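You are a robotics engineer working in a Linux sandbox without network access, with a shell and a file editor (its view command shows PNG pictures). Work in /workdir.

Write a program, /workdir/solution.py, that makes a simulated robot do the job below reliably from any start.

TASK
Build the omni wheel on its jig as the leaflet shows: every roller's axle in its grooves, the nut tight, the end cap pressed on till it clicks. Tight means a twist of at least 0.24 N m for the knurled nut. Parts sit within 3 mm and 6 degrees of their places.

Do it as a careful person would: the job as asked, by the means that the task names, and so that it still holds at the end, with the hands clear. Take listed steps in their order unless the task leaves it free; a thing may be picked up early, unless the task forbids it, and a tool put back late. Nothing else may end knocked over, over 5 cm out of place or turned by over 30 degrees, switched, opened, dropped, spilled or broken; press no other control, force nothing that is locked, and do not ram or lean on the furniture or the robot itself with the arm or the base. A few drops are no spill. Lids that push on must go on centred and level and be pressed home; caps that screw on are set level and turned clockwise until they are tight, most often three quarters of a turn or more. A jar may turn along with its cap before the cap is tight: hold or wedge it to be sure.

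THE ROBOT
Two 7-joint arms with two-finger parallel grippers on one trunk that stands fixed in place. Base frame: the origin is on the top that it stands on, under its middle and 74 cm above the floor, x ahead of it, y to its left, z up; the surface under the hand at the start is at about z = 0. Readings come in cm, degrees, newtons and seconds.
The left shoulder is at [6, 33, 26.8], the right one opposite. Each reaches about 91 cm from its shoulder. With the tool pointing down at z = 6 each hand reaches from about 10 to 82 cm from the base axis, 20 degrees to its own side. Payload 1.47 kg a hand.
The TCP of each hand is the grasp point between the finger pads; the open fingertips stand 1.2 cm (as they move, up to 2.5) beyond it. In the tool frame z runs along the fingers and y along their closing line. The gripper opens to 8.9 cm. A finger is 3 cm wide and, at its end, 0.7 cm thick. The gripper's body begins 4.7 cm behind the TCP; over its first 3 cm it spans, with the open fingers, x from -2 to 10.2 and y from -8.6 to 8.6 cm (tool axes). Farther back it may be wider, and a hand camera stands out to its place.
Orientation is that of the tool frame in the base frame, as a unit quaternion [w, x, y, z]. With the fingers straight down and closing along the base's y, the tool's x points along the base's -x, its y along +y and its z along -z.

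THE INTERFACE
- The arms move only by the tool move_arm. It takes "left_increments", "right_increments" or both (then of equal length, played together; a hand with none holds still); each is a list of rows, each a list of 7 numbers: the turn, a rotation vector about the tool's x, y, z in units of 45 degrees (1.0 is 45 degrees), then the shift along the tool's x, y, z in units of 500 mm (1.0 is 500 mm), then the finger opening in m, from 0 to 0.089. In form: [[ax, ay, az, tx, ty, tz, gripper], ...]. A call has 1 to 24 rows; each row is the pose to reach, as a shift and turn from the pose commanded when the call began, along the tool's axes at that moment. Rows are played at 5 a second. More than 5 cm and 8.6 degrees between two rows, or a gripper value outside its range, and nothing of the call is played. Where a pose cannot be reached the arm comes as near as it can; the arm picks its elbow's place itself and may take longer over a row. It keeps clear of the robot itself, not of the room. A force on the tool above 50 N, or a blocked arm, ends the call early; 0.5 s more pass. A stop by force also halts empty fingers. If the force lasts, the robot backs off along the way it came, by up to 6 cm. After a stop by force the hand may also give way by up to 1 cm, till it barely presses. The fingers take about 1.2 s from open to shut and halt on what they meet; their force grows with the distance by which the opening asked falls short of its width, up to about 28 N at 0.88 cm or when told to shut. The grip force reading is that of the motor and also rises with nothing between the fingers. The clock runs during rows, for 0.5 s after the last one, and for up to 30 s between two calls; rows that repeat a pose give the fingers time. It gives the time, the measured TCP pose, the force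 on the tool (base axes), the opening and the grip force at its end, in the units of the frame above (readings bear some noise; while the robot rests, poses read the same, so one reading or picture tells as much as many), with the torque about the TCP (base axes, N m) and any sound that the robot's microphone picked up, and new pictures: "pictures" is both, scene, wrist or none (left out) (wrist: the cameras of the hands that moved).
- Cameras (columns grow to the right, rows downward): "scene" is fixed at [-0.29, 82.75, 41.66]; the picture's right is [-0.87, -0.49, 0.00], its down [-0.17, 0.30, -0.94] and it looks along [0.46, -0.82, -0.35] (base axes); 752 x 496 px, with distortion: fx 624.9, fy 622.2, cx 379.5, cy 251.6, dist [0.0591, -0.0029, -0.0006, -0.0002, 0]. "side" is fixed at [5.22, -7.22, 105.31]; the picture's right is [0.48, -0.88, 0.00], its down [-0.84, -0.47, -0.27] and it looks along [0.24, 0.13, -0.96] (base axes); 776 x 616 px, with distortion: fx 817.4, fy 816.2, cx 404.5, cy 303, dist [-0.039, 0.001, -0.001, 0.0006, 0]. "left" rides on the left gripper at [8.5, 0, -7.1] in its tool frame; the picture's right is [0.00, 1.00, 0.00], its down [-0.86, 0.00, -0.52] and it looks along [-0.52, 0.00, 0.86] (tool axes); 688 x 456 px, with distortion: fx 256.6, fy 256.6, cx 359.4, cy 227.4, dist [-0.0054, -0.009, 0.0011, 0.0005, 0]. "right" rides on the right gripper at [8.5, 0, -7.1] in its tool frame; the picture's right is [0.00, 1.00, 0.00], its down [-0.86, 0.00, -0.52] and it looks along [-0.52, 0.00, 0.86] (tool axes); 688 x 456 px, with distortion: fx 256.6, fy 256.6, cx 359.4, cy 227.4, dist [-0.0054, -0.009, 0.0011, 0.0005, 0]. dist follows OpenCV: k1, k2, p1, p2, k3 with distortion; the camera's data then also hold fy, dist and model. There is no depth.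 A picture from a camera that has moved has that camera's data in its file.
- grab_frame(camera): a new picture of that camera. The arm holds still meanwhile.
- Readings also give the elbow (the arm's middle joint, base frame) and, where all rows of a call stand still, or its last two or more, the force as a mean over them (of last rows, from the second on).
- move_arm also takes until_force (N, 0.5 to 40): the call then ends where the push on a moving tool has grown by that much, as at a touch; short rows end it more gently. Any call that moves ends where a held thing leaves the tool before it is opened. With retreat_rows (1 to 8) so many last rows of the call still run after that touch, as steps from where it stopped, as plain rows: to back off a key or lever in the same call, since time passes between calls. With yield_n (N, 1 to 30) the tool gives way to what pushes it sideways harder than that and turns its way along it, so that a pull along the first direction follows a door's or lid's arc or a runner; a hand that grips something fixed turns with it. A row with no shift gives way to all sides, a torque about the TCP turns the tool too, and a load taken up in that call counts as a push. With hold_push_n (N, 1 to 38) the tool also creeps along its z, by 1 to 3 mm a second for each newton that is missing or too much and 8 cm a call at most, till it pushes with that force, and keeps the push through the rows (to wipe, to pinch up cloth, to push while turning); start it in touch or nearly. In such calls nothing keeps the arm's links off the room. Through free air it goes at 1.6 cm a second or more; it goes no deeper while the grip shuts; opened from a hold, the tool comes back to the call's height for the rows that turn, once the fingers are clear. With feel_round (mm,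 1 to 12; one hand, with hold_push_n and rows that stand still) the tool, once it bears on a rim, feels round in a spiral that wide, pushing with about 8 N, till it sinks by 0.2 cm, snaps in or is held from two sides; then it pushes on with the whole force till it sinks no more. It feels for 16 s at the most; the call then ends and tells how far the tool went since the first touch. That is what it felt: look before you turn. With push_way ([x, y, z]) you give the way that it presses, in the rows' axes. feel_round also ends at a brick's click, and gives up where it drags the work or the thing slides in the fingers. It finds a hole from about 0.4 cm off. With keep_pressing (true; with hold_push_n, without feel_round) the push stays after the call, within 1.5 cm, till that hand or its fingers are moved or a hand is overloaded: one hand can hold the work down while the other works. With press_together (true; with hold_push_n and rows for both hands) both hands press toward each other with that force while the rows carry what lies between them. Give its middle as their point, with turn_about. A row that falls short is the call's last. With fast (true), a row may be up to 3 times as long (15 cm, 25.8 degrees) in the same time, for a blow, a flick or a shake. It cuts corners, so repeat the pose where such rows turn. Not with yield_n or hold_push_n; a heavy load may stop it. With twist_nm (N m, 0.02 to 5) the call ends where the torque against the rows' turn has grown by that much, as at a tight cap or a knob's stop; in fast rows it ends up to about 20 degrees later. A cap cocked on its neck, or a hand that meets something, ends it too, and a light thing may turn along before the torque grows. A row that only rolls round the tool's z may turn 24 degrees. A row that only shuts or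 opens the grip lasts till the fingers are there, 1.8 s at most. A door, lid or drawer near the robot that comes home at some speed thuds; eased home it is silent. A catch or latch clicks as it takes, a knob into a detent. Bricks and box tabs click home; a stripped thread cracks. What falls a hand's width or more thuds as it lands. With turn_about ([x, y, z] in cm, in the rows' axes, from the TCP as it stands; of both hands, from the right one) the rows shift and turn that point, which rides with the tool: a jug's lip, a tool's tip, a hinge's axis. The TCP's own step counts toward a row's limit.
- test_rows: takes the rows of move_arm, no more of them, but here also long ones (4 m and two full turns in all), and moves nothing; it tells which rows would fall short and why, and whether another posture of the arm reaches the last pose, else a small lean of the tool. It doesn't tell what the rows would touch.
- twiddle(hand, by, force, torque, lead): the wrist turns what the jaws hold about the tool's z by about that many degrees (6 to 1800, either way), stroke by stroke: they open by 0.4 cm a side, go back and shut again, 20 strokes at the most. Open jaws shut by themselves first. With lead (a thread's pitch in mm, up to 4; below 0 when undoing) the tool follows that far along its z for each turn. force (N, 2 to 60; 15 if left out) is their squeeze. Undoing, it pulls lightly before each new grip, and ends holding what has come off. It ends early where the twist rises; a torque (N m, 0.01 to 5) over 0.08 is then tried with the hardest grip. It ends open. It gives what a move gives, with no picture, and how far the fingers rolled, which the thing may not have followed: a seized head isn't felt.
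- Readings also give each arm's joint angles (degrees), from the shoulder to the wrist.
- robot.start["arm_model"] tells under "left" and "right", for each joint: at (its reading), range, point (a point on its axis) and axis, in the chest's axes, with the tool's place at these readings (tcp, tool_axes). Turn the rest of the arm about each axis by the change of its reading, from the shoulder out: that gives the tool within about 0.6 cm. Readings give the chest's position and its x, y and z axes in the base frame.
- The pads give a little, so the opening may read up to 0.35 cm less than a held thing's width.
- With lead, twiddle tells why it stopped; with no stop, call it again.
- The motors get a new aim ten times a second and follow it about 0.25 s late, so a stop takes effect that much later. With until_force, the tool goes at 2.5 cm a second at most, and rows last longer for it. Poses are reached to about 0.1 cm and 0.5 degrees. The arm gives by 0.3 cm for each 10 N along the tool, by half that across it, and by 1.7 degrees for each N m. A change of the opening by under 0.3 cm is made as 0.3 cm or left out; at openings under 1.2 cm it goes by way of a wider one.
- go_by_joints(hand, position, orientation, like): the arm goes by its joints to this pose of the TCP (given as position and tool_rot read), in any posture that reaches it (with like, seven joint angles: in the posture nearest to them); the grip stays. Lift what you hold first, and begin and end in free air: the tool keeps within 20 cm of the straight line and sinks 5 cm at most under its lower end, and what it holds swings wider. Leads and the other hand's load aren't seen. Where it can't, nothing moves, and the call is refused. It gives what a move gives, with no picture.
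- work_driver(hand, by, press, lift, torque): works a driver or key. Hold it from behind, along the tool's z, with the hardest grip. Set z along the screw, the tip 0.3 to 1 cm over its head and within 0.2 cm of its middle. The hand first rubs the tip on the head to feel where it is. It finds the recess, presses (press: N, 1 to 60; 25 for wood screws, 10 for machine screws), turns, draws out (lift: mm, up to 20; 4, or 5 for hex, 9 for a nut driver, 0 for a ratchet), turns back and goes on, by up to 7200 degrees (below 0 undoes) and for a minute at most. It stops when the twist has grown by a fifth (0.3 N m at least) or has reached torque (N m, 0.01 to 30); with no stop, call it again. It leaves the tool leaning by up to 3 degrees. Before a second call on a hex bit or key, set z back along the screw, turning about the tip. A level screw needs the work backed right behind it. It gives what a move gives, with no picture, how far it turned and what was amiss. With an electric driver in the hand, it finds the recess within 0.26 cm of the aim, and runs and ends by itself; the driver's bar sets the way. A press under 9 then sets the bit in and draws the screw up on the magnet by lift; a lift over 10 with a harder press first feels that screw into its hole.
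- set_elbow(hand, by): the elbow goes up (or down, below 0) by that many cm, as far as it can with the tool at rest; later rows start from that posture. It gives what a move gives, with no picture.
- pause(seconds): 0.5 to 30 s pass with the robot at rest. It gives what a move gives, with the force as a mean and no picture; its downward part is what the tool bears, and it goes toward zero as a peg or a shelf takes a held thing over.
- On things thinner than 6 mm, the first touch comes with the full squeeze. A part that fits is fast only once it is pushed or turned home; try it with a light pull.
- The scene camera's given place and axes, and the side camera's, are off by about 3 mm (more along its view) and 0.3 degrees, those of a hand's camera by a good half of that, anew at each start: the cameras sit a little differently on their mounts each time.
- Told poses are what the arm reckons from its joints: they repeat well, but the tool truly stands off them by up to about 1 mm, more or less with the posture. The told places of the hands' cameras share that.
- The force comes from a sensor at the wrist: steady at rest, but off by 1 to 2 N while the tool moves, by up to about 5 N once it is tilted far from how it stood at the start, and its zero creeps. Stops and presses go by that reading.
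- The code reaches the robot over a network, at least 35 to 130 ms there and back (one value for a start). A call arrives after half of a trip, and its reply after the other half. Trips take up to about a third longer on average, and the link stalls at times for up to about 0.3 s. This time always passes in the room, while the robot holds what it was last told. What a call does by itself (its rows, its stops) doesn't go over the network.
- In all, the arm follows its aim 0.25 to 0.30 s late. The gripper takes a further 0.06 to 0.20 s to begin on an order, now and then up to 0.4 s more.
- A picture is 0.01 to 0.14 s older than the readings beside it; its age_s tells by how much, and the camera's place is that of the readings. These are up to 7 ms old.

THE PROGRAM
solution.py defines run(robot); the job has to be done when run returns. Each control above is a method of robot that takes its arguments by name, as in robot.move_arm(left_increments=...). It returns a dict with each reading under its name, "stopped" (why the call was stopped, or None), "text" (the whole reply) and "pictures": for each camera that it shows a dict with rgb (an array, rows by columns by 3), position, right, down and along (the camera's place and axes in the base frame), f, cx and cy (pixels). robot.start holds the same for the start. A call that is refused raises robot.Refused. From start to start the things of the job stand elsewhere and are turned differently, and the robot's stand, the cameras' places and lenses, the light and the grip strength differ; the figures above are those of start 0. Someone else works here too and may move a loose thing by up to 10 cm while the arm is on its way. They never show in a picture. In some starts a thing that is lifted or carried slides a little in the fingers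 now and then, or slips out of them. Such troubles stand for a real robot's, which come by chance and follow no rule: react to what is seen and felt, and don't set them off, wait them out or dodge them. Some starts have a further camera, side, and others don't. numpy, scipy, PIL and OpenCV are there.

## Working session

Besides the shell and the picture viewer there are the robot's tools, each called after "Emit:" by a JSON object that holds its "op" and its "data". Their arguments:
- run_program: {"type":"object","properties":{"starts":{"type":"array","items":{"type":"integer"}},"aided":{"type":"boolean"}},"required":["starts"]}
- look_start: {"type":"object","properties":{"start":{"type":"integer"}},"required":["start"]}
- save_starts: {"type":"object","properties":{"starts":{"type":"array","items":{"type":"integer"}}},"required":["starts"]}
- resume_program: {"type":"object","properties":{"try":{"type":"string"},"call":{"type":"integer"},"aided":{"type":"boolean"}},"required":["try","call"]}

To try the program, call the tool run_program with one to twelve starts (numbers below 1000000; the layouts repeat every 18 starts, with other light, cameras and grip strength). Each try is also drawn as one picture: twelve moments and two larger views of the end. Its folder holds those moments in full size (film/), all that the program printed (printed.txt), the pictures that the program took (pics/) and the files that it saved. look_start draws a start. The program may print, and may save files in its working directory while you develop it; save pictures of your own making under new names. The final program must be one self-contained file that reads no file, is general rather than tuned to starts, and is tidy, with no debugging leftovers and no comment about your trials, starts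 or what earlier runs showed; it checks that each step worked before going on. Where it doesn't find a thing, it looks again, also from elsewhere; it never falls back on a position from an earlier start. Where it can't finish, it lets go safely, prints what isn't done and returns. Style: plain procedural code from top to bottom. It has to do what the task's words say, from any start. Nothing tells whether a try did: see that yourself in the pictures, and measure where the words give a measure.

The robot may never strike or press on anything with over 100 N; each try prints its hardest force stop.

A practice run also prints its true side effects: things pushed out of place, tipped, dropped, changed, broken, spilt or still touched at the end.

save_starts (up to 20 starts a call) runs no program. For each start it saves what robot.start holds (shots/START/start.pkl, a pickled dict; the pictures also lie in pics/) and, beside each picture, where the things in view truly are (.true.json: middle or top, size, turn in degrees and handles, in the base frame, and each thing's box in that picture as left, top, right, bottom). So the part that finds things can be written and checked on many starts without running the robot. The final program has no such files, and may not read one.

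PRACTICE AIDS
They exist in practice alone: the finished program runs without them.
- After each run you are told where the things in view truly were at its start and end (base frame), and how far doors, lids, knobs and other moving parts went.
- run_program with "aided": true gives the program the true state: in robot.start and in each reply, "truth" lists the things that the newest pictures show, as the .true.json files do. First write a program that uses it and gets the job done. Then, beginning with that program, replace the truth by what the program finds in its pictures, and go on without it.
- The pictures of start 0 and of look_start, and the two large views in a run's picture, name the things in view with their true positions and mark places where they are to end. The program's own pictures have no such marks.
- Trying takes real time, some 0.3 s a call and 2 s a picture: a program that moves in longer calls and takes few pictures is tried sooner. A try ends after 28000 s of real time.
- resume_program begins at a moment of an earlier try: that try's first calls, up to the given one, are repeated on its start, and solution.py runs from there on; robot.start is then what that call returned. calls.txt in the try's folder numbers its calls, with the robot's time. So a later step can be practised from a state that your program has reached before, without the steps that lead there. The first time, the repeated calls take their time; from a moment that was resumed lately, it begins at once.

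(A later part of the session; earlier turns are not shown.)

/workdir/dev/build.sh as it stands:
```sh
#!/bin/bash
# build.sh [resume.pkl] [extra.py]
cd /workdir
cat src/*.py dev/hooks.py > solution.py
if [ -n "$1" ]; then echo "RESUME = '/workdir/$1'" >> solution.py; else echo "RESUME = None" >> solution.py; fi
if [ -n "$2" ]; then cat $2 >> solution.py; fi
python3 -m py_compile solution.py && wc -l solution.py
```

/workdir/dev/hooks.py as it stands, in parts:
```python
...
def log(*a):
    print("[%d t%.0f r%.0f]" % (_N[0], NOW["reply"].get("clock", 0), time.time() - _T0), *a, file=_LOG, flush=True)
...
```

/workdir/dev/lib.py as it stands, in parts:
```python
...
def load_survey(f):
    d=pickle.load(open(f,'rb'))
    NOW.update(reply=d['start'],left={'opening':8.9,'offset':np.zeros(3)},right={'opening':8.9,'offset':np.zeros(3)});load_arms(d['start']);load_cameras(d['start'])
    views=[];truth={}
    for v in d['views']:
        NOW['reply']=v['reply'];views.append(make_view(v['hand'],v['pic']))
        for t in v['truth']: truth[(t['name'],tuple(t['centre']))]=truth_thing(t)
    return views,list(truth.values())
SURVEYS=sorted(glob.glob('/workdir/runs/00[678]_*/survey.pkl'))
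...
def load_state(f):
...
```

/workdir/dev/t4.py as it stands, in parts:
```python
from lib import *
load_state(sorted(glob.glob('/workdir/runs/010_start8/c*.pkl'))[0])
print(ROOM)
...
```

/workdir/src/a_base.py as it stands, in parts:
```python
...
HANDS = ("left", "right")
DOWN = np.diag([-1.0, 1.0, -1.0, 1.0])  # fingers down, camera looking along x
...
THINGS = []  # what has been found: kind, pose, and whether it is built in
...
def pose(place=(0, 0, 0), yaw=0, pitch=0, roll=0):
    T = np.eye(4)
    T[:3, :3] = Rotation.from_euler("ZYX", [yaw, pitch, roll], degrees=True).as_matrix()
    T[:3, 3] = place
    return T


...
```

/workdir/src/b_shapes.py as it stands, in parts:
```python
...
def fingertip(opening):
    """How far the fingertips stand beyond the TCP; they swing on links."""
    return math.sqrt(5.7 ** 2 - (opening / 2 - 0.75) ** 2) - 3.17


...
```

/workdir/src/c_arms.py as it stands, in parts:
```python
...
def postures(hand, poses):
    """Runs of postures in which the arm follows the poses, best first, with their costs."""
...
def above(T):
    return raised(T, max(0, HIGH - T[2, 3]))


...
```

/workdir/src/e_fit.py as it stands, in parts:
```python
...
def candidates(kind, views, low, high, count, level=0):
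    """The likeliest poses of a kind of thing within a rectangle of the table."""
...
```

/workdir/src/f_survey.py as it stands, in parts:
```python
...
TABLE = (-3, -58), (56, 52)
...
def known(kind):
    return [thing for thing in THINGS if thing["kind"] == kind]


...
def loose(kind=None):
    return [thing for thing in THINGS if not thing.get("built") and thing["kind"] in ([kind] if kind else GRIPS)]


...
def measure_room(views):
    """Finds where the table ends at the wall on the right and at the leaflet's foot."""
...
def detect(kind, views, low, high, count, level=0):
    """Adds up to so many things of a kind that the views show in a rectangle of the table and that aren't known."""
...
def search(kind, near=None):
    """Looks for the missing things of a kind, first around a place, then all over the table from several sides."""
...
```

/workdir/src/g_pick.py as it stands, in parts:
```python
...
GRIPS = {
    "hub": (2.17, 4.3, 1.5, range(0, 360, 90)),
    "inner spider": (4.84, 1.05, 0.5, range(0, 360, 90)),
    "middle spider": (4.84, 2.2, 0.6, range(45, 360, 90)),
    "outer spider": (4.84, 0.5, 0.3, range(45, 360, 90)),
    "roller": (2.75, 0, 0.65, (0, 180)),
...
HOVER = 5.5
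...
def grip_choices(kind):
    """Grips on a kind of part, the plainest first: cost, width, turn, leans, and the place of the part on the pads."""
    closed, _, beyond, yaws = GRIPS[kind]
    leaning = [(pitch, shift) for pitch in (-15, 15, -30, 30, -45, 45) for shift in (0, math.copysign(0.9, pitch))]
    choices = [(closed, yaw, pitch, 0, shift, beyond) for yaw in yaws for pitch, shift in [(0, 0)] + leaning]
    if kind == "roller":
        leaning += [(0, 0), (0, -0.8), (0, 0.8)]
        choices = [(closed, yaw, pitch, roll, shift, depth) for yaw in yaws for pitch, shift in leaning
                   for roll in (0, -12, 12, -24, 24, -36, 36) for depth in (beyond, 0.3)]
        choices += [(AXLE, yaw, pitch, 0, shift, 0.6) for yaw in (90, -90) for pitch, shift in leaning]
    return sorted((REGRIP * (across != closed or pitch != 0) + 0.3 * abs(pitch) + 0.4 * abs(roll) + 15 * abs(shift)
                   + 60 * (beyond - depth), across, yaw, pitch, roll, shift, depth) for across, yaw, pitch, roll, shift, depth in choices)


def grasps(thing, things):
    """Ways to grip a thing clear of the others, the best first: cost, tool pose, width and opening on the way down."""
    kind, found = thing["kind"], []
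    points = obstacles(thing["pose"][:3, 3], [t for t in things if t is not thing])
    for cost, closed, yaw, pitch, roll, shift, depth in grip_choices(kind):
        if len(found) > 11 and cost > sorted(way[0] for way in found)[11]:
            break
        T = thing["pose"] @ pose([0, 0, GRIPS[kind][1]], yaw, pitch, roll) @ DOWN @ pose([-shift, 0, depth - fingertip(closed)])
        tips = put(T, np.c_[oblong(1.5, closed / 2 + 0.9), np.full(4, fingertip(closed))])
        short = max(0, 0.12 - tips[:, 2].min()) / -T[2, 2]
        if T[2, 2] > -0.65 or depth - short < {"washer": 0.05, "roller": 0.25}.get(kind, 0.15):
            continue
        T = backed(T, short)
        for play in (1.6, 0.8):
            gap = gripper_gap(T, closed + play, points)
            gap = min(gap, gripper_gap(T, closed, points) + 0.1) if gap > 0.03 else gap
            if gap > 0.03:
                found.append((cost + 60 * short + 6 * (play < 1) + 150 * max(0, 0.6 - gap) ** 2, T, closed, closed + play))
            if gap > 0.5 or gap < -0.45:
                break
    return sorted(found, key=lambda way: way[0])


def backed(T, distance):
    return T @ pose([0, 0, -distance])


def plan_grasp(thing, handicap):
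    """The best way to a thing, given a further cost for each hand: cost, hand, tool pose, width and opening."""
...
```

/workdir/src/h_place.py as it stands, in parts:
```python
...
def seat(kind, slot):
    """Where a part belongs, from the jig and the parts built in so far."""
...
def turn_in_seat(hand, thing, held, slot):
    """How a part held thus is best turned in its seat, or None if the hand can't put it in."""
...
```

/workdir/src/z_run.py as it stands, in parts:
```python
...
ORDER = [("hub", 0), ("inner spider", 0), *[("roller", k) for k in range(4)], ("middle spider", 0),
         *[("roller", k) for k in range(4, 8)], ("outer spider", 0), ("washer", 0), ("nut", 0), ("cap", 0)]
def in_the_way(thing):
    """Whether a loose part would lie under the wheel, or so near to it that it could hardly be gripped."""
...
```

```bash
cd /workdir && python3 - <<'EOF'
def sub(path, old, new, count=1):
    s=open(path).read()
    assert old in s, (path, old[:60])
    open(path,'w').write(s.replace(old,new,count))
sub('src/g_pick.py','(4.84, 1.05, 0.5,','(4.84, 1.27, 0.75,')
sub('src/g_pick.py','(4.84, 2.2, 0.6,','(4.84, 2.54, 1.0,')
sub('src/g_pick.py','''    if kind == "roller":
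        leaning +=''','''    if "spider" in kind:  # leaning fingers reach the floors of the notches with one corner
        choices = [(closed, yaw, 0, 0, 0, beyond) for yaw in yaws] + [
            (3.98, yaw, 28 * side, 0, 1.2 * side, 0.27) for yaw in yaws for side in (1, -1)]
    if kind == "roller":
        leaning +=''')
sub('src/g_pick.py','+ 60 * (beyond - depth), across','+ 20 * (depth < beyond), across')
EOF
cat > dev/t8.py <<'EOF'
from lib import *
import lib
lib.log=lambda *a: None
for f in SURVEYS:
    views,truth=load_survey(f)
    measure_room(views)
    jig=candidates('jig',views,*TABLE,1)[0]; jig['built']=True
    THINGS[:]=[jig]+[t for t in truth if t['kind'] in list(GRIPS)+['rest']]
    detect('tray',views,*TABLE,2)
    out=[]
    for t in loose():
        w=in_the_way(t); p=plan_grasp(t,{'left':0,'right':0})
        if w or p[0]>35: out.append('%s(%.0f,%.0f)%s%.0f'%(t['kind'][:5],*t['pose'][:2,3],'W' if w else ':',p[0]))
    ins=[]
    for kind,slot in ORDER:
        closed, height, beyond, yaws = GRIPS[kind]
        plain = inv(pose([0, 0, height], yaws[0]) @ DOWN @ pose([0, 0, beyond - fingertip(closed)]))
        THINGS[:]=[t for t in THINGS if t.get('built')]
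        ins.append(''.join(h[0] for h in HANDS if turn_in_seat(h,{'kind':kind},plain,slot) is not None) or 'XX')
        THINGS.append({'kind':kind,'pose':seat(kind,slot),'built':True})
    print(int(f.split('start')[1].split('/')[0])%18,jig['pose'][:2,3].round(),' '.join(out),'|',' '.join(i for i in ins),flush=True)
EOF
dev/build.sh; cd dev; time python3 t8.py
```

```text
1436 solution.py
0 [29.  5.] rolle(32,13)W33 rolle(21,4)W12 | lr lr lr lr lr lr lr lr lr lr lr lr lr lr lr
1 [29.  1.] rolle(25,12):36 rolle(25,3)W19 | lr lr lr lr lr lr lr lr lr lr lr lr lr lr lr
2 [29.  5.] rolle(34,2)W11 rolle(25,10)W30 | lr lr lr lr lr lr lr lr lr lr lr lr lr lr lr
3 [29.  5.] rolle(34,12)W12 rolle(25,14)W31 | lr lr lr lr lr lr lr lr lr lr lr lr lr lr lr
4 [29.  6.] outer(19,-31):35 rolle(37,10)W16 rolle(16,1)W10 rolle(34,-5)W67 rolle(28,10)W34 | lr lr lr lr lr lr lr lr lr lr lr lr lr lr lr
5 [29.  5.] rolle(40,11)W9 rolle(29,-2)W16 | lr lr lr lr lr lr lr lr lr lr lr lr lr lr lr
6 [29. -5.] rolle(12,-4):35 rolle(26,-9)W22 cap(31,3)W12 | lr lr lr lr lr lr lr lr lr lr lr lr lr lr lr
7 [29.  5.] rolle(25,13)W105 rolle(32,13)W28 rolle(22,11)W58 | lr lr lr lr lr lr lr lr lr lr lr lr lr lr lr
8 [ 24. -10.] outer(20,-44):1000 rolle(22,0):69 rolle(9,-5):60 rolle(30,3):68 rolle(10,-0):76 | lr lr lr lr lr l lr lr lr l lr lr lr lr lr
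9 [29.  5.] rolle(34,8)W9 cap(22,2)W33 | lr lr lr lr lr lr lr lr lr lr lr lr lr lr lr
10 [29.  5.] rolle(29,10)W56 | lr lr lr lr lr lr lr lr lr lr lr lr lr lr lr
11 [29.  5.] rolle(24,24):1000 rolle(22,14):41 rolle(33,24):1000 | lr lr lr lr lr lr lr lr lr lr lr lr lr lr lr
12 [29.  5.] rolle(10,3):57 rolle(23,16)W85 rolle(32,13)W24 rolle(20,8)W10 | lr lr lr lr lr lr lr lr lr lr lr lr lr lr lr
13 [24.  0.] rolle(16,2)W10 cap(9,-3)W105 | lr lr lr lr lr lr lr lr lr lr lr lr lr lr lr
14 [29.  5.] rolle(24,37):51 rolle(39,9)W28 rolle(36,19):67 | lr lr lr lr lr lr lr lr lr lr lr lr lr lr lr
15 [24.  0.] outer(23,-37):1000 rolle(19,2)W18 rolle(29,10)W14 | lr lr lr lr lr lr lr lr lr lr lr lr lr lr lr
16 [24.  1.] outer(22,-36):1000 rolle(29,-4)W9 rolle(21,4)W79 rolle(28,8)W10 | lr lr lr lr lr lr lr lr lr lr lr lr lr lr lr
17 [29.  5.] rolle(14,25):38 rolle(31,10)W8 rolle(24,5)W54 rolle(36,25):86 | lr lr lr lr lr lr lr lr lr lr lr lr lr lr lr
real	6m10.892s
user	6m4.240s
sys	0m2.135s
```

```bash
cd /workdir/dev && cat > t9.py <<'EOF'
from lib import *
load_state('010_start8/c047.pkl')
t=known('outer spider')[0]
for cost,T,closed,opening in grasps(t,THINGS):
    r=[]
    for h in HANDS:
        for P in ([above(backed(T,HOVER))],[backed(T,HOVER)],[T],[above(backed(T,HOVER)),backed(T,HOVER),T]):
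            r.append(int(postures(h,P)[1].min(initial=1000)))
    print(round(cost),T[:3,3],T[:3,2],T[:3,0],r)
EOF
python3 t9.py
```

```text
0 [ 20.09 -44.13   2.48] [ 0. -0. -1.] [-0.42 -0.91 -0.  ] [1000, 1000, 1000, 1000, 9, 1000, 1000, 1000]
0 [ 20.09 -44.13   2.48] [ 0. -0. -1.] [ 0.91 -0.42  0.  ] [1000, 1000, 1000, 1000, 7, 1000, 1000, 1000]
0 [ 20.09 -44.13   2.48] [ 0. -0. -1.] [0.42 0.91 0.  ] [1000, 1000, 1000, 1000, 8, 1000, 1000, 1000]
0 [ 20.09 -44.13   2.48] [ 0. -0. -1.] [-0.91  0.42 -0.  ] [1000, 1000, 1000, 1000, 31, 1000, 1000, 1000]
```

```bash
cd /workdir && sed -i 's/pose(\[-shift, 0, depth/pose([shift, 0, depth/' src/g_pick.py && cd dev && python3 t9.py | cut -c1-150 && cd .. && dev/build.sh
```

```text
0 [ 20.09 -44.13   2.48] [ 0. -0. -1.] [-0.42 -0.91 -0.  ] [1000, 1000, 1000, 1000, 9, 1000, 1000, 1000]
0 [ 20.09 -44.13   2.48] [ 0. -0. -1.] [ 0.91 -0.42  0.  ] [1000, 1000, 1000, 1000, 7, 1000, 1000, 1000]
0 [ 20.09 -44.13   2.48] [ 0. -0. -1.] [0.42 0.91 0.  ] [1000, 1000, 1000, 1000, 8, 1000, 1000, 1000]
0 [ 20.09 -44.13   2.48] [ 0. -0. -1.] [-0.91  0.42 -0.  ] [1000, 1000, 1000, 1000, 31, 1000, 1000, 1000]
86 [ 20.12 -44.07   2.94] [ 0.2   0.43 -0.88] [-0.37 -0.8  -0.47] [1000, 1000, 1000, 1000, 5, 14, 21, 20]
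86 [ 20.07 -44.19   2.94] [-0.2  -0.43 -0.88] [-0.37 -0.8   0.47] [9, 9, 10, 9, 9, 1000, 1000, 1000]
86 [ 20.04 -44.11   2.94] [-0.43  0.2  -0.88] [ 0.8  -0.37 -0.47] [1000, 1000, 1000, 1000, 3, 2, 3, 4]
86 [ 20.15 -44.16   2.94] [ 0.43 -0.2  -0.88] [ 0.8  -0.37  0.47] [1000, 1000, 1000, 1000, 1000, 1000, 1000, 1000]
86 [ 20.07 -44.19   2.94] [-0.2  -0.43 -0.88] [ 0.37  0.8  -0.47] [6, 7, 7, 6, 6, 1000, 1000, 1000]
86 [ 20.12 -44.07   2.94] [ 0.2   0.43 -0.88] [0.37 0.8  0.47] [1000, 1000, 1000, 1000, 5, 14, 24, 17]
86 [ 20.15 -44.16   2.94] [ 0.43 -0.2  -0.88] [-0.8   0.37 -0.47] [1000, 1000, 1000, 1000, 1000, 1000, 1000, 1000]
86 [ 20.04 -44.11   2.94] [-0.43  0.2  -0.88] [-0.8   0.37  0.47] [1000, 1000, 1000, 1000, 8, 9, 10, 8]
1436 solution.py
```

Emit:
{"op": "run_program", "data": {"starts": [0,8,13,7,11,16], "aided": true}}

```text
start 0: the program ran to its end; ended at 899 s after 600 calls; force stops 0; side effects: none; picture: runs/011_start0/film.png
truly, at the start (base frame, cm): drive hub middle [40.3, 11.0, 4.5], turned -108.0 degrees; inner spider middle [15.8, -6.8, 0.8], turned -14.0 degrees; middle spider middle [40.5, -10.9, 1.5], turned -90.0 degrees; outer spider middle [32.1, -28.8, 0.5], turned -17.0 degrees; clamp washer middle [43.6, 19.7, 1.2], turned -107.0 degrees; roller middle [24.8, 35.6, 2.0], turned -95.0 degrees; roller middle [22.8, 18.2, 1.5], turned 19.0 degrees; roller middle [5.7, 13.7, 1.4], turned 14.0 degrees; roller middle [45.3, 1.1, 1.4], turned 1.0 degrees; roller middle [31.8, 12.9, 1.4], turned 98.0 degrees; roller middle [35.5, 27.9, 2.0], turned -93.0 degrees; roller middle [35.2, 23.3, 2.0], turned -93.0 degrees; roller middle [20.7, 3.6, 1.4], turned 70.0 degrees; knurled nut middle [49.8, 32.0, 0.7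], turned -73.0 degrees; end cap middle [31.4, -6.0, 0.8], turned -104.0 degrees; washer rest middle [43.6, 19.7, 0.9], turned -107.0 degrees
truly, at the end (base frame, cm): drive hub middle [29.0, 5.5, 7.3], turned -92.0 degrees; inner spider middle [29.1, 5.5, 4.2], turned -1.0 degrees; middle spider middle [29.0, 5.5, 6.5], turned -92.0 degrees; outer spider middle [29.1, 5.5, 8.5], turned 88.0 degrees; clamp washer middle [26.4, -8.8, 0.2], turned -149.0 degrees; roller middle [25.8, 9.1, 7.8], turned -47.0 degrees; roller middle [25.5, 2.2, 7.8], turned 43.0 degrees; roller middle [32.6, 8.8, 7.8], turned 43.0 degrees; roller middle [24.2, 5.6, 4.9], turned -1.0 degrees; roller middle [32.4, 2.0, 7.8], turned -47.0 degrees; roller middle [33.9, 5.4, 4.9], turned -2.0 degrees; roller middle [28.9, 0.6, 4.9], turned -91.0 degrees; roller middle [29.1, 10.4, 4.9], turned -91.0 degrees; knurled nut middle [49.8, 32.0, 0.7], turned -73.0 degrees; end cap middle [31.4, -6.0, 0.8], turned -104.0 degrees; roller holder middle [35.3, 25.6, 1.1], turned -93.0 degrees
failed at washer

start 8: the program ran to its end; ended at 964 s after 733 calls; force stops 0; side effects: none; picture: runs/011_start8/film.png
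truly, at the start (base frame, cm): drive hub middle [38.4, -0.5, 4.5], turned -89.0 degrees; inner spider middle [19.5, -25.0, 0.8], turned -45.0 degrees; middle spider middle [35.3, -24.2, 1.5], turned -88.0 degrees; outer spider middle [20.0, -44.1, 0.5], turned 20.0 degrees; clamp washer middle [38.7, 9.0, 1.2], turned -81.0 degrees; roller middle [21.9, 0.0, 1.4], turned 102.0 degrees; roller middle [8.2, 9.5, 1.4], turned -26.0 degrees; roller middle [9.4, -5.4, 1.4], turned 152.0 degrees; roller middle [7.0, -10.7, 1.4], turned -113.0 degrees; roller middle [30.6, 17.6, 2.0], turned -89.0 degrees; roller middle [38.2, -14.4, 1.4], turned 102.0 degrees; roller middle [30.1, 2.9, 1.9], turned -9.0 degrees; roller middle [10.4, -0.5, 1.4], turned -36.0 degrees; knurled nut middle [33.6, -6.9, 0.7], turned 21.0 degrees; end cap middle [39.9, -9.3, 0.8], turned -138.0 degrees; leaflet middle [53.0, -15.3, 13.3], turned -90.0 degrees
truly, at the end (base frame, cm): drive hub middle [24.0, -9.5, 7.3], turned -92.0 degrees; inner spider middle [24.0, -9.5, 4.2], turned -2.0 degrees; middle spider middle [24.0, -9.5, 6.5], turned -92.0 degrees; outer spider middle [24.0, -9.5, 8.5], turned -2.0 degrees; clamp washer middle [37.0, -15.5, 0.2], turned -128.0 degrees; roller middle [27.6, -6.2, 7.8], turned 43.0 degrees; roller middle [23.8, -14.4, 4.9], turned 88.0 degrees; roller middle [27.3, -13.0, 7.8], turned -47.0 degrees; roller middle [19.1, -9.3, 4.9], turned 178.0 degrees; roller middle [28.8, -9.6, 4.9], turned 178.0 degrees; roller middle [24.1, -4.7, 4.9], turned 88.0 degrees; roller middle [20.4, -12.7, 7.8], turned 43.0 degrees; roller middle [20.7, -5.9, 7.8], turned -47.0 degrees; knurled nut middle [33.6, -6.9, 0.7], turned 21.0 degrees; end cap middle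 [39.9, -9.3, 0.8], turned -138.0 degrees; leaflet middle [53.0, -15.3, 13.3], turned -90.0 degrees
failed at washer

start 13: the program ran to its end; ended at 867 s after 578 calls; force stops 0; side effects: none; picture: runs/011_start13/film.png
truly, at the start (base frame, cm): drive hub middle [36.6, -0.7, 4.5], turned -62.0 degrees; inner spider middle [5.9, -16.6, 0.8], turned 46.0 degrees; middle spider middle [34.2, -14.2, 1.5], turned -91.0 degrees; outer spider middle [43.4, -31.9, 0.5], turned -126.0 degrees; clamp washer middle [39.1, 17.1, 1.2], turned -74.0 degrees; roller middle [21.0, 26.7, 2.0], turned -88.0 degrees; roller middle [21.2, 22.1, 2.0], turned -88.0 degrees; roller middle [12.2, 7.2, 1.4], turned -101.0 degrees; roller middle [21.5, 12.9, 2.0], turned -88.0 degrees; roller middle [30.9, 28.7, 2.0], turned -93.0 degrees; roller middle [9.0, 18.9, 1.4], turned 137.0 degrees; roller middle [16.0, 2.1, 1.4], turned 91.0 degrees; roller middle [19.2, -12.1, 1.4], turned -87.0 degrees; knurled nut middle [40.2, 29.9, 0.7], turned -126.0 degrees; end cap middle [9.3, -2.9, 0.8], turned -63.0 degrees; washer rest middle [39.1, 17.1, 0.9], turned -74.0 degrees
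truly, at the end (base frame, cm): drive hub middle [24.0, 0.5, 7.3], turned 0.0 degrees; inner spider middle [24.1, 0.5, 4.2], turned 90.0 degrees; middle spider middle [24.1, 0.6, 6.5], turned -89.0 degrees; outer spider middle [24.1, 0.6, 8.5], turned -89.0 degrees; clamp washer middle [37.6, -3.5, 0.2], turned -113.0 degrees; roller middle [20.7, -2.9, 7.8], turned -135.0 degrees; roller middle [27.5, 4.0, 7.8], turned -134.0 degrees; roller middle [19.2, 0.6, 4.9], turned -180.0 degrees; roller middle [24.0, 5.4, 4.9], turned -90.0 degrees; roller middle [27.5, -2.8, 7.8], turned -45.0 degrees; roller middle [20.6, 4.0, 7.8], turned 136.0 degrees; roller middle [28.9, 0.6, 4.9], turned 0.0 degrees; roller middle [24.1, -4.3, 4.9], turned -90.0 degrees; knurled nut middle [40.2, 29.9, 0.7], turned -126.0 degrees; end cap middle [9.3, -2.9, 0.8], turned -63.0 degrees; leaflet middle [53.4, 0.5, 13.3], turned -90.0 degrees
failed at washer

start 7: the program ran to its end; ended at 997 s after 644 calls; force stops 0; side effects: none; picture: runs/011_start7/film.png
truly, at the start (base frame, cm): drive hub middle [39.7, 2.9, 4.5], turned 81.0 degrees; inner spider middle [18.3, -5.5, 0.8], turned -17.0 degrees; middle spider middle [40.0, -11.9, 1.5], turned -88.0 degrees; outer spider middle [47.0, -28.8, 0.5], turned -63.0 degrees; clamp washer middle [42.8, 26.4, 1.2], turned -101.0 degrees; roller middle [6.8, 15.8, 1.4], turned 111.0 degrees; roller middle [24.9, 29.8, 2.0], turned -91.0 degrees; roller middle [24.8, 25.2, 2.0], turned -91.0 degrees; roller middle [25.1, 12.8, 1.4], turned -91.0 degrees; roller middle [41.1, 13.1, 1.4], turned 82.0 degrees; roller middle [32.5, 12.8, 1.4], turned -101.0 degrees; roller middle [22.3, 10.6, 1.7], turned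 -93.0 degrees; roller middle [15.0, 6.0, 1.4], turned -158.0 degrees; knurled nut middle [42.2, 34.9, 0.7], turned -63.0 degrees; end cap middle [44.7, -2.6, 0.8], turned -95.0 degrees; washer rest middle [42.8, 26.4, 0.9], turned -101.0 degrees
truly, at the end (base frame, cm): drive hub middle [29.0, 5.5, 7.3], turned 90.0 degrees; inner spider middle [29.1, 5.5, 4.2], turned 0.0 degrees; middle spider middle [29.1, 5.4, 6.5], turned -90.0 degrees; outer spider middle [47.0, -28.8, 0.5], turned -63.0 degrees; clamp washer middle [42.8, 26.4, 1.2], turned -101.0 degrees; roller middle [33.9, 5.4, 4.9], turned 0.0 degrees; roller middle [32.5, 8.8, 7.8], turned -135.0 degrees; roller middle [29.1, 0.6, 4.9], turned -90.0 degrees; roller middle [29.1, -16.1, 1.4], turned -90.0 degrees; roller middle [24.2, 5.5, 4.9], turned 180.0 degrees; roller middle [33.9, -8.0, 1.4], turned -90.0 degrees; roller middle [25.5, 8.8, 7.8], turned -45.0 degrees; roller middle [29.1, 10.3, 4.9], turned -90.0 degrees; knurled nut middle [42.2, 34.9, 0.7], turned -63.0 degrees; end cap middle [44.7, -2.6, 0.8], turned -95.0 degrees; leaflet middle [58.4, 5.5, 13.3], turned -90.0 degrees
failed at roller

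start 11: the program ran to its end; ended at 590 s after 377 calls; force stops 0; side effects: none; picture: runs/011_start11/film.png
truly, at the start (base frame, cm): drive hub middle [43.6, 15.7, 4.5], turned -79.0 degrees; inner spider middle [14.2, -3.7, 0.8], turned -156.0 degrees; middle spider middle [38.8, -10.1, 1.5], turned -77.0 degrees; outer spider middle [23.1, -26.1, 0.5], turned 169.0 degrees; clamp washer middle [43.6, 23.5, 1.2], turned -100.0 degrees; roller middle [18.5, 7.9, 1.4], turned 95.0 degrees; roller middle [24.5, 24.4, 1.9], turned 127.0 degrees; roller middle [21.7, 13.5, 1.4], turned -112.0 degrees; roller middle [43.0, 7.0, 1.4], turned -4.0 degrees; roller middle [34.1, 34.6, 2.0], turned -94.0 degrees; roller middle [33.1, 24.1, 1.9], turned -147.0 degrees; roller middle [26.7, -4.1, 1.4], turned 164.0 degrees; roller middle [5.5, 13.6, 1.4], turned 0.0 degrees; knurled nut middle [41.8, 33.8, 0.7], turned -116.0 degrees; end cap middle [32.6, 15.0, 0.8], turned -143.0 degrees; leaflet middle [58.4, 5.5, 13.3], turned -90.0 degrees
truly, at the end (base frame, cm): drive hub middle [29.0, 5.5, 7.3], turned -90.0 degrees; inner spider middle [29.1, 5.5, 4.2], turned -91.0 degrees; middle spider middle [29.0, 5.5, 6.5], turned -1.0 degrees; outer spider middle [23.1, -26.1, 0.5], turned 169.0 degrees; clamp washer middle [43.6, 23.5, 1.2], turned -100.0 degrees; roller middle [24.2, 5.6, 4.9], turned 179.0 degrees; roller middle [24.5, 24.4, 1.9], turned 127.0 degrees; roller middle [29.1, 0.6, 4.9], turned 89.0 degrees; roller middle [33.9, 5.5, 4.9], turned -1.0 degrees; roller middle [25.5, 2.1, 7.8], turned -136.0 degrees; roller middle [33.0, 24.2, 1.9], turned -147.0 degrees; roller middle [29.1, 10.3, 4.9], turned -90.0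 degrees; roller middle [25.6, 8.9, 7.8], turned -45.0 degrees; knurled nut middle [41.8, 33.8, 0.7], turned -116.0 degrees; end cap middle [32.6, 15.0, 0.8], turned -143.0 degrees; leaflet middle [58.4, 5.5, 13.3], turned -90.0 degrees
failed at roller

start 16: the program ran to its end; ended at 1108 s after 675 calls; force stops 0; side effects: none; picture: runs/011_start16/film.png
truly, at the start (base frame, cm): drive hub middle [37.0, 12.9, 4.5], turned -85.0 degrees; inner spider middle [19.7, -15.9, 0.8], turned -66.0 degrees; middle spider middle [35.5, -14.5, 1.5], turned -90.0 degrees; outer spider middle [22.3, -35.9, 0.5], turned -163.0 degrees; clamp washer middle [37.0, 21.7, 1.2], turned -113.0 degrees; roller middle [2.9, 14.6, 1.4], turned -24.0 degrees; roller middle [20.6, 24.2, 2.0], turned -86.0 degrees; roller middle [20.9, 19.6, 2.0], turned -86.0 degrees; roller middle [28.8, -3.6, 2.2], turned 134.0 degrees; roller middle [38.6, 0.4, 1.4], turned 166.0 degrees; roller middle [21.4, 4.0, 2.2], turned 155.0 degrees; roller middle [12.2, 12.5, 1.4], turned 163.0 degrees; roller middle [28.5, 7.8, 1.5], turned 166.0 degrees; knurled nut middle [44.1, 29.6, 0.7], turned -100.0 degrees; end cap middle [40.2, 7.2, 0.8], turned -40.0 degrees; leaflet middle [53.2, -3.6, 13.3], turned -90.0 degrees
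truly, at the end (base frame, cm): drive hub middle [24.0, 0.5, 7.3], turned -94.0 degrees; inner spider middle [24.0, 0.5, 4.3], turned -94.0 degrees; middle spider middle [24.0, 0.5, 6.6], turned -93.0 degrees; outer spider middle [22.3, -35.9, 0.5], turned -163.0 degrees; clamp washer middle [37.0, 21.7, 1.2], turned -113.0 degrees; roller middle [27.7, 3.7, 7.8], turned -139.0 degrees; roller middle [23.7, -4.3, 4.9], turned -95.0 degrees; roller middle [19.2, 0.8, 5.0], turned 176.0 degrees; roller middle [28.9, 0.2, 4.8], turned 176.0 degrees; roller middle [24.7, 5.0, 2.2], turned -79.0 degrees; roller middle [20.2, 4.2, 2.2], turned 173.0 degrees; roller middle [20.8, 4.0, 7.9], turned -48.0 degrees; roller middle [24.4, 5.3, 4.9], turned -94.0 degrees; knurled nut middle [44.1, 29.6, 0.7], turned -100.0 degrees; end cap middle [40.2, 7.2, 0.8], turned -40.0 degrees; roller holder middle [20.7, 21.8, 1.1], turned -86.0 degrees
failed at roller
```

```bash
cd /workdir && cat > dev/ev.py <<'EOF'
import sys,re,glob
# ev.py run [from to] : notable events, or everything in a range of calls
def short(l):
    l=re.sub(r'^\[(\d+) t\d+ r\d+\]\s+',r'\1 ',l.rstrip()).replace('array','').replace('np.float64','')
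    l=re.sub(r'stopped=(.*?) \| \1',r'stopped=\1',l)
    l=l.replace("the force on the tool changed by as much as was asked; the commanded pose now lies on the row's line, as far along as the tool got","FORCE")
    return re.sub(r'\s+',' ',l).replace('[ ','[').replace(' ]',']')[:W]
W=190
for d in sorted(glob.glob('/workdir/runs/'+sys.argv[1])):
    print('==',d.split('/')[-1])
    for l in open(d+'/log.txt'):
        m=re.match(r'\[(\d+) ',l)
        if not m: continue
        n=int(m.group(1))
        if len(sys.argv)>2:
            if int(sys.argv[2])<=n<=int(sys.argv[3]) and not re.search(r'checkpoint|stopped in row \d+ \(\w+ hand\): the force on the tool changed by as much as was asked(?!.*heard)',l): print(short(l))
            continue
        note=re.search(r'LOST|REFUSED|park:|travel:|heard|out of reach|left the|blocked|above 50|(wiggle|feel) to|NOTE',l)
        mm=re.search(r'merit (-?[\d.]+)',l)
        if mm and 'detect' not in l and float(mm.group(1))<0.48: note=True
        v=re.search(r'  (grip|placed|set down) \[([^\]]*)\]',l)
        if v:
            a=[abs(float(x)) for x in v.group(2).split()]
            if max(a[:3])>0.26 or max(a[3:])>3.5: note=True
        if note: print(short(l))
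EOF
python3 dev/ev.py '011_start[08]'; python3 dev/ev.py '011_start13'
```

```text
== 011_start0
185 grip [-0.12 -0.01 0.21 -0. -4.53 0.01] merit 0.63 6 | true-est [0.02 -0.06 0.08] dyaw 2.8 tilt 34
319 wiggle to 0.06 F [-4.9, 1.3, 4.3] M [0.11, 0.08, 0.02] w 4.81
332 move_arm stopped=None | right hand out of reach, approached as far as the arm can: row 3 (row 3: the arm would meet the other arm; short by 0.5 cm and 0.0 degrees)
504 grip [-0.58 -0.14 -0.08 -0.05 -26.51 -0.13] merit 0.23 78 | true-est [0.57 -0.01 -0.1] dyaw -13.7 tilt 0
508 grip [-0.6 0.02 0.4 -0.05 -30.18 -0.14] merit 0.42 78 | true-est [0.49 0.17 0.43] dyaw -12.9 tilt 0
510 set down [-0.02 0.01 0.39 -0.07 0.13 0.] F [-0.2, -0.1, 0.6] M [0.0, 0.02, 0.02] w 3.69
517 pick (26.00 -9.00 0.00 y-45.0 t0.0) -> (26.15 -8.99 -0.00 y-45.0 t0.0) merit 0.18 | true-est [0.25 0.19 0.] dyaw -14.0 tilt 0
517 LOST washer (26.15 -8.99 -0.00 y-45.0 t0.0)
528 pick (26.45 -8.71 1.00 y-0.0 t0.0) -> (26.18 -8.77 1.00 y-0.1 t0.0) merit 0.38 | true-est [0.22 -0.03 -1.] dyaw 31.1 tilt 0
541 pick (26.18 -8.77 1.00 y-0.1 t0.0) -> (26.15 -8.76 1.00 y-0.1 t0.0) merit 0.40 | true-est [0.25 -0.04 -1.] dyaw 31.1 tilt 0
554 pick (26.15 -8.76 1.00 y-0.1 t0.0) -> (26.21 -8.70 1.00 y0.1 t0.0) merit 0.41 | true-est [0.19 -0.1 -1.] dyaw 30.9 tilt 0
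565 pick (26.21 -8.70 1.00 y0.1 t0.0) -> (26.26 -8.65 1.00 y0.2 t0.0) merit 0.41 | true-est [0.14 -0.15 -1.] dyaw 30.8 tilt 0
578 pick (26.26 -8.65 1.00 y0.2 t0.0) -> (26.32 -8.59 1.00 y0.3 t0.0) merit 0.42 | true-est [0.08 -0.21 -1.] dyaw 30.7 tilt 0
591 pick (26.32 -8.59 1.00 y0.3 t0.0) -> (26.63 -8.55 1.00 y0.7 t0.0) merit 0.35 | true-est [-0.23 -0.25 -1.] dyaw 30.3 tilt 0
591 LOST washer (26.63 -8.55 1.00 y0.7 t0.0)
== 011_start8
81 REFUSED go_by_joints it found no way there; nothing moved
81 REFUSED go_by_joints it found no way there; nothing moved
81 REFUSED go_by_joints it found no way there; nothing moved
81 REFUSED go_by_joints it found no way there; nothing moved
81 REFUSED go_by_joints it found no way there; nothing moved
81 REFUSED go_by_joints it found no way there; nothing moved
81 REFUSED go_by_joints it found no way there; nothing moved
81 REFUSED go_by_joints it found no way there; nothing moved
81 REFUSED go_by_joints it found no way there; nothing moved
81 REFUSED go_by_joints it found no way there; nothing moved
81 REFUSED go_by_joints it found no way there; nothing moved
81 REFUSED go_by_joints it found no way there; nothing moved
81 REFUSED go_by_joints it found no way there; nothing moved
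81 REFUSED go_by_joints it found no way there; nothing moved
81 REFUSED go_by_joints it found no way there; nothing moved
81 REFUSED go_by_joints it found no way there; nothing moved
81 REFUSED go_by_joints it found no way there; nothing moved
81 REFUSED go_by_joints it found no way there; nothing moved
81 REFUSED go_by_joints it found no way there; nothing moved
81 REFUSED go_by_joints it found no way there; nothing moved
81 REFUSED go_by_joints it found no way there; nothing moved
81 REFUSED go_by_joints it found no way there; nothing moved
81 REFUSED go_by_joints it found no way there; nothing moved
81 REFUSED go_by_joints it found no way there; nothing moved
81 REFUSED go_by_joints it found no way there; nothing moved
82 REFUSED go_by_joints it found no way there; nothing moved
83 REFUSED go_by_joints it found no way there; nothing moved
84 REFUSED go_by_joints it found no way there; nothing moved
85 REFUSED go_by_joints it found no way there; nothing moved
86 REFUSED go_by_joints it found no way there; nothing moved
87 REFUSED go_by_joints it found no way there; nothing moved
88 REFUSED go_by_joints it found no way there; nothing moved
89 REFUSED go_by_joints it found no way there; nothing moved
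89 travel: detour left [39.1 -48.5 -27.1 134. -20. 91.1 -159.9]
90 REFUSED go_by_joints it found no way there; nothing moved
90 REFUSED go_by_joints it found no way there; nothing moved
90 REFUSED go_by_joints it found no way there; nothing moved
90 REFUSED go_by_joints it found no way there; nothing moved
90 REFUSED go_by_joints it found no way there; nothing moved
90 REFUSED go_by_joints it found no way there; nothing moved
90 REFUSED go_by_joints it found no way there; nothing moved
90 REFUSED go_by_joints it found no way there; nothing moved
90 REFUSED go_by_joints it found no way there; nothing moved
90 REFUSED go_by_joints it found no way there; nothing moved
90 REFUSED go_by_joints it found no way there; nothing moved
90 REFUSED go_by_joints it found no way there; nothing moved
90 REFUSED go_by_joints it found no way there; nothing moved
90 REFUSED go_by_joints it found no way there; nothing moved
90 REFUSED go_by_joints it found no way there; nothing moved
90 REFUSED go_by_joints it found no way there; nothing moved
90 REFUSED go_by_joints it found no way there; nothing moved
90 REFUSED go_by_joints it found no way there; nothing moved
90 REFUSED go_by_joints it found no way there; nothing moved
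90 REFUSED go_by_joints it found no way there; nothing moved
90 REFUSED go_by_joints it found no way there; nothing moved
90 REFUSED go_by_joints it found no way there; nothing moved
90 REFUSED go_by_joints it found no way there; nothing moved
90 REFUSED go_by_joints it found no way there; nothing moved
90 REFUSED go_by_joints it found no way there; nothing moved
91 REFUSED go_by_joints it found no way there; nothing moved
92 REFUSED go_by_joints it found no way there; nothing moved
93 REFUSED go_by_joints it found no way there; nothing moved
94 REFUSED go_by_joints it found no way there; nothing moved
95 REFUSED go_by_joints it found no way there; nothing moved
96 REFUSED go_by_joints it found no way there; nothing moved
97 REFUSED go_by_joints it found no way there; nothing moved
98 REFUSED go_by_joints it found no way there; nothing moved
98 travel: detour left [39.1 -48.5 -27.1 134. -20. 91.1 -159.9]
99 REFUSED go_by_joints it found no way there; nothing moved
99 REFUSED go_by_joints it found no way there; nothing moved
99 REFUSED go_by_joints it found no way there; nothing moved
99 REFUSED go_by_joints it found no way there; nothing moved
99 REFUSED go_by_joints it found no way there; nothing moved
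99 REFUSED go_by_joints it found no way there; nothing moved
99 REFUSED go_by_joints it found no way there; nothing moved
99 REFUSED go_by_joints it found no way there; nothing moved
99 REFUSED go_by_joints it found no way there; nothing moved
99 REFUSED go_by_joints it found no way there; nothing moved
99 REFUSED go_by_joints it found no way there; nothing moved
99 REFUSED go_by_joints it found no way there; nothing moved
99 REFUSED go_by_joints it found no way there; nothing moved
99 REFUSED go_by_joints it found no way there; nothing moved
99 REFUSED go_by_joints it found no way there; nothing moved
99 REFUSED go_by_joints it found no way there; nothing moved
99 REFUSED go_by_joints it found no way there; nothing moved
99 REFUSED go_by_joints it found no way there; nothing moved
99 REFUSED go_by_joints it found no way there; nothing moved
99 REFUSED go_by_joints it found no way there; nothing moved
99 REFUSED go_by_joints it found no way there; nothing moved
99 REFUSED go_by_joints it found no way there; nothing moved
99 REFUSED go_by_joints it found no way there; nothing moved
99 REFUSED go_by_joints it found no way there; nothing moved
99 REFUSED go_by_joints it found no way there; nothing moved
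100 REFUSED go_by_joints it found no way there; nothing moved
101 REFUSED go_by_joints it found no way there; nothing moved
102 REFUSED go_by_joints it found no way there; nothing moved
103 REFUSED go_by_joints it found no way there; nothing moved
104 REFUSED go_by_joints it found no way there; nothing moved
105 REFUSED go_by_joints it found no way there; nothing moved
106 REFUSED go_by_joints it found no way there; nothing moved
107 REFUSED go_by_joints it found no way there; nothing moved
493 pick (20.06 -44.13 0.00 y20.4 t0.0) -> (20.11 -44.22 0.00 y20.9 t0.0) merit 0.00 | true-est [9.69 0.52 0.06] dyaw -0.9 tilt 0
493 LOST outer spider (20.11 -44.22 0.00 y20.9 t0.0)
533 pick (38.70 9.05 1.00 y-0.0 t0.0) -> (38.77 9.08 1.00 y0.0 t0.0) merit 0.46 | true-est [-0.07 -0.08 0.] dyaw 9.0 tilt 0
544 grip [-0.54 0.05 0.51 -0.05 1.19 0.] merit 0.25 78 | true-est [0.04 0.46 0.42] dyaw 8.2 tilt 0
548 grip [-0.5 0.07 0.46 0.14 1.59 -0.03] merit 0.54 43 | true-est [-0.08 0.49 0.37] dyaw 7.7 tilt 0
558 pick (37.00 -16.00 0.00 y-45.0 t0.0) -> (37.10 -15.57 0.00 y-45.0 t0.0) merit 0.34 | true-est [-0.1 0.07 -0.] dyaw 7.0 tilt 0
558 LOST washer (37.10 -15.57 0.00 y-45.0 t0.0)
568 pick (36.85 -15.75 1.00 y-0.0 t0.0) -> (36.95 -15.36 1.00 y0.0 t0.0) merit 0.39 | true-est [0.05 -0.14 -1.] dyaw -38.0 tilt 0
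581 pick (36.95 -15.36 1.00 y0.0 t0.0) -> (36.90 -15.35 1.00 y0.0 t0.0) merit 0.45 | true-est [0.1 -0.15 -1.] dyaw -38.0 tilt 0
594 pick (36.90 -15.35 1.00 y0.0 t0.0) -> (37.05 -15.26 1.00 y0.3 t0.0) merit 0.44 | true-est [-0.05 -0.24 -1.] dyaw -38.3 tilt 0
607 pick (37.05 -15.26 1.00 y0.3 t0.0) -> (37.22 -15.19 1.00 y0.4 t0.0) merit 0.32 | true-est [-0.22 -0.31 -1.] dyaw -38.4 tilt 0
607 LOST washer (37.22 -15.19 1.00 y0.4 t0.0)
617 pick (36.82 -15.72 1.00 y-0.0 t0.0) -> (36.86 -15.50 1.00 y-0.0 t0.0) merit 0.24 | true-est [0.14 0. -1.] dyaw -38.0 tilt 0
617 LOST washer (36.86 -15.50 1.00 y-0.0 t0.0)
627 pick (36.83 -15.72 1.00 y-0.0 t0.0) -> (36.80 -15.56 1.00 y-0.0 t0.0) merit 0.16 | true-est [0.2 0.06 -1.] dyaw -38.0 tilt 0
627 LOST washer (36.80 -15.56 1.00 y-0.0 t0.0)
== 011_start13
0 park: no way right True [58.8 -28.3 -21.8 122.7 -10.3 83.8 -139.4]
105 park: no way right False [-30.1 -43.5 17.2 134.6 11.5 87.5 161.9]
105 park: no way right False [-30.1 -43.5 17.2 134.6 11.5 87.5 161.9]
105 park: no way right False [-30.1 -43.5 17.2 134.6 11.5 87.5 161.9]
105 park: no way right False [-30.1 -43.5 17.2 134.6 11.5 87.5 161.9]
105 park: no way right False [-30.1 -43.5 17.2 134.6 11.5 87.5 161.9]
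105 park: no way right False [-30.1 -43.5 17.2 134.6 11.5 87.5 161.9]
105 park: no way right False [-30.1 -43.5 17.2 134.6 11.5 87.5 161.9]
105 park: no way right False [-30.1 -43.5 17.2 134.6 11.5 87.5 161.9]
105 travel: detour left [39.3 -48.5 -27.3 133.8 -19.9 91.2 -160.2]
106 park: no way right False [-30.1 -43.4 17.2 134.6 11.5 87.5 161.8]
106 park: no way right False [-30.1 -43.4 17.2 134.6 11.5 87.5 161.8]
106 park: no way right False [-30.1 -43.4 17.2 134.6 11.5 87.5 161.8]
106 park: no way right False [-30.1 -43.4 17.2 134.6 11.5 87.5 161.8]
106 park: no way right False [-30.1 -43.4 17.2 134.6 11.5 87.5 161.8]
106 park: no way right False [-30.1 -43.4 17.2 134.6 11.5 87.5 161.8]
106 park: no way right False [-30.1 -43.4 17.2 134.6 11.5 87.5 161.8]
106 park: no way right False [-30.1 -43.4 17.2 134.6 11.5 87.5 161.8]
106 travel: detour left [39.2 -48.7 -27.1 133.9 -19.8 91.2 -160.1]
107 park: no way right False [-30.1 -43.4 17.3 134.6 11.6 87.5 161.9]
107 park: no way right False [-30.1 -43.4 17.3 134.6 11.6 87.5 161.9]
107 park: no way right False [-30.1 -43.4 17.3 134.6 11.6 87.5 161.9]
107 park: no way right False [-30.1 -43.4 17.3 134.6 11.6 87.5 161.9]
107 park: no way right False [-30.1 -43.4 17.3 134.6 11.6 87.5 161.9]
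107 park: no way right False [-30.1 -43.4 17.3 134.6 11.6 87.5 161.9]
107 park: no way right False [-30.1 -43.4 17.3 134.6 11.6 87.5 161.9]
107 park: no way right False [-30.1 -43.4 17.3 134.6 11.6 87.5 161.9]
107 park: no way right False [-30.1 -43.4 17.3 134.6 11.6 87.5 161.9]
107 park: no way right False [-30.1 -43.4 17.3 134.6 11.6 87.5 161.9]
107 park: no way right False [-30.1 -43.4 17.3 134.6 11.6 87.5 161.9]
107 park: no way right False [-30.1 -43.4 17.3 134.6 11.6 87.5 161.9]
107 park: no way right False [-30.1 -43.4 17.3 134.6 11.6 87.5 161.9]
107 park: no way right False [-30.1 -43.4 17.3 134.6 11.6 87.5 161.9]
107 park: no way right False [-30.1 -43.4 17.3 134.6 11.6 87.5 161.9]
107 park: no way right False [-30.1 -43.4 17.3 134.6 11.6 87.5 161.9]
107 travel: detour left [55.8 -13.8 -1.5 119.5 -0.5 74.4 -125.6]
108 park: no way right False [-30.1 -43.4 17.3 134.6 11.6 87.5 161.9]
108 park: no way right False [-30.1 -43.4 17.3 134.6 11.6 87.5 161.9]
108 park: no way right False [-30.1 -43.4 17.3 134.6 11.6 87.5 161.9]
108 park: no way right False [-30.1 -43.4 17.3 134.6 11.6 87.5 161.9]
108 park: no way right False [-30.1 -43.4 17.3 134.6 11.6 87.5 161.9]
108 park: no way right False [-30.1 -43.4 17.3 134.6 11.6 87.5 161.9]
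108 park: no way right False [-30.1 -43.4 17.3 134.6 11.6 87.5 161.9]
108 park: no way right False [-30.1 -43.4 17.3 134.6 11.6 87.5 161.9]
108 travel: detour left [38.9 -48.8 -27.3 134. -19.8 91.2 -160.2]
109 park: no way right False [-30.1 -43.5 17.2 134.6 11.5 87.5 161.8]
109 park: no way right False [-30.1 -43.5 17.2 134.6 11.5 87.5 161.8]
109 park: no way right False [-30.1 -43.5 17.2 134.6 11.5 87.5 161.8]
109 park: no way right False [-30.1 -43.5 17.2 134.6 11.5 87.5 161.8]
109 park: no way right False [-30.1 -43.5 17.2 134.6 11.5 87.5 161.8]
109 park: no way right False [-30.1 -43.5 17.2 134.6 11.5 87.5 161.8]
109 park: no way right False [-30.1 -43.5 17.2 134.6 11.5 87.5 161.8]
109 park: no way right False [-30.1 -43.5 17.2 134.6 11.5 87.5 161.8]
109 park: no way right False [-30.1 -43.5 17.2 134.6 11.5 87.5 161.8]
109 park: no way right False [-30.1 -43.5 17.2 134.6 11.5 87.5 161.8]
109 park: no way right False [-30.1 -43.5 17.2 134.6 11.5 87.5 161.8]
109 park: no way right False [-30.1 -43.5 17.2 134.6 11.5 87.5 161.8]
109 park: no way right False [-30.1 -43.5 17.2 134.6 11.5 87.5 161.8]
109 park: no way right False [-30.1 -43.5 17.2 134.6 11.5 87.5 161.8]
109 park: no way right False [-30.1 -43.5 17.2 134.6 11.5 87.5 161.8]
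109 park: no way right False [-30.1 -43.5 17.2 134.6 11.5 87.5 161.8]
109 travel: detour left [55.7 -13.7 -1.2 119.4 -0.6 74.6 -125.3]
110 park: no way right False [-30.1 -43.5 17.3 134.6 11.6 87.5 161.8]
110 park: no way right False [-30.1 -43.5 17.3 134.6 11.6 87.5 161.8]
110 park: no way right False [-30.1 -43.5 17.3 134.6 11.6 87.5 161.8]
110 park: no way right False [-30.1 -43.5 17.3 134.6 11.6 87.5 161.8]
110 park: no way right False [-30.1 -43.5 17.3 134.6 11.6 87.5 161.8]
110 park: no way right False [-30.1 -43.5 17.3 134.6 11.6 87.5 161.8]
110 park: no way right False [-30.1 -43.5 17.3 134.6 11.6 87.5 161.8]
110 park: no way right False [-30.1 -43.5 17.3 134.6 11.6 87.5 161.8]
110 travel: detour left [39.1 -48.4 -27. 133.9 -19.7 91.2 -159.9]
111 park: no way right False [-30.1 -43.5 17.2 134.6 11.6 87.5 161.8]
111 park: no way right False [-30.1 -43.5 17.2 134.6 11.6 87.5 161.8]
111 park: no way right False [-30.1 -43.5 17.2 134.6 11.6 87.5 161.8]
111 park: no way right False [-30.1 -43.5 17.2 134.6 11.6 87.5 161.8]
111 park: no way right False [-30.1 -43.5 17.2 134.6 11.6 87.5 161.8]
111 park: no way right False [-30.1 -43.5 17.2 134.6 11.6 87.5 161.8]
111 park: no way right False [-30.1 -43.5 17.2 134.6 11.6 87.5 161.8]
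111 park: no way right False [-30.1 -43.5 17.2 134.6 11.6 87.5 161.8]
176 move_arm stopped=None | right hand out of reach, approached as far as the arm can: row 2 (row 2: the arm would meet the other arm; short by 1.2 cm and 0.0 degrees)
226 grip [-0.28 0. 0.17 0. 1.03 -0.62] merit 0.69 4 | true-est [0.17 -0.11 0.14] dyaw 0.7 tilt 34
437 placed [0.27 -0. 0.08 0. -1.28 0.93] merit 0.65 | true-est [-0.06 -0.02 -0.1] dyaw 0.3 tilt 10
474 pick (39.21 17.08 1.00 y0.0 t0.0) -> (39.18 17.15 1.00 y0.0 t0.0) merit 0.36 | true-est [-0.08 -0.05 -0.] dyaw 16.0 tilt 0
474 LOST washer (39.18 17.15 1.00 y0.0 t0.0)
484 pick (39.20 17.08 1.00 y-0.0 t0.0) -> (39.20 17.14 1.00 y-0.0 t0.0) merit 0.37 | true-est [-0.1 -0.04 0.] dyaw 16.0 tilt 0
484 LOST washer (39.20 17.14 1.00 y-0.0 t0.0)
494 pick (39.21 17.06 1.00 y0.0 t0.0) -> (39.22 17.10 1.00 y-0.0 t0.0) merit 0.34 | true-est [-0.12 -0. 0.] dyaw 16.0 tilt 0
494 LOST washer (39.22 17.10 1.00 y-0.0 t0.0)
504 pick (39.19 17.07 1.00 y0.0 t0.0) -> (39.18 17.11 1.00 y0.0 t0.0) merit 0.35 | true-est [-0.08 -0.01 -0.] dyaw 16.0 tilt 0
504 LOST washer (39.18 17.11 1.00 y0.0 t0.0)
514 pick (39.17 17.08 1.00 y0.0 t0.0) -> (39.19 17.08 1.00 y-0.0 t0.0) merit 0.32 | true-est [-0.09 0.02 -0.] dyaw 16.0 tilt 0
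514 LOST washer (39.19 17.08 1.00 y-0.0 t0.0)
524 pick (39.18 17.05 1.00 y-0.0 t0.0) -> (39.17 17.12 1.00 y-0.0 t0.0) merit 0.37 | true-est [-0.07 -0.02 0.] dyaw 16.0 tilt 0
524 LOST washer (39.17 17.12 1.00 y-0.0 t0.0)
534 pick (39.18 17.10 1.00 y-0.0 t0.0) -> (39.21 17.12 1.00 y-0.0 t0.0) merit 0.38 | true-est [-0.11 -0.02 -0.] dyaw 16.0 tilt 0
545 grip [-0.32 -0.08 -0.56 -0.1 -30.06 -0.24] merit 0.30 78 | true-est [-0.24 -0.11 -0.44] dyaw 22.2 tilt 1
549 grip [-0.46 0.02 0.3 0.06 2.37 -0.01] merit 0.52 42 | true-est [-0.38 -0.4 0.43] dyaw 22.0 tilt 1
558 pick (38.00 -3.00 0.00 y-45.0 t0.0) -> (37.75 -3.39 0.00 y-45.0 t0.0) merit 0.43 | true-est [-0.05 -0.01 -0.] dyaw 23.0 tilt 0
569 grip [-0.31 -0.03 -0.26 -0. -28.02 -0.] merit 0.31 78 | true-est [-0.26 -0.19 -0.23] dyaw 22.7 tilt 0
573 grip [-0.42 0.01 0.46 0.23 1.22 -0.02] merit 0.51 43 | true-est [-0.32 -0.36 0.49] dyaw 22.2 tilt 0
575 set down [-0.01 -0.04 -0.41 0.26 -0. -0.17] F [0.2, -0.6, 0.4] M [0.05, 0.04, 0.02] w 3.52
```

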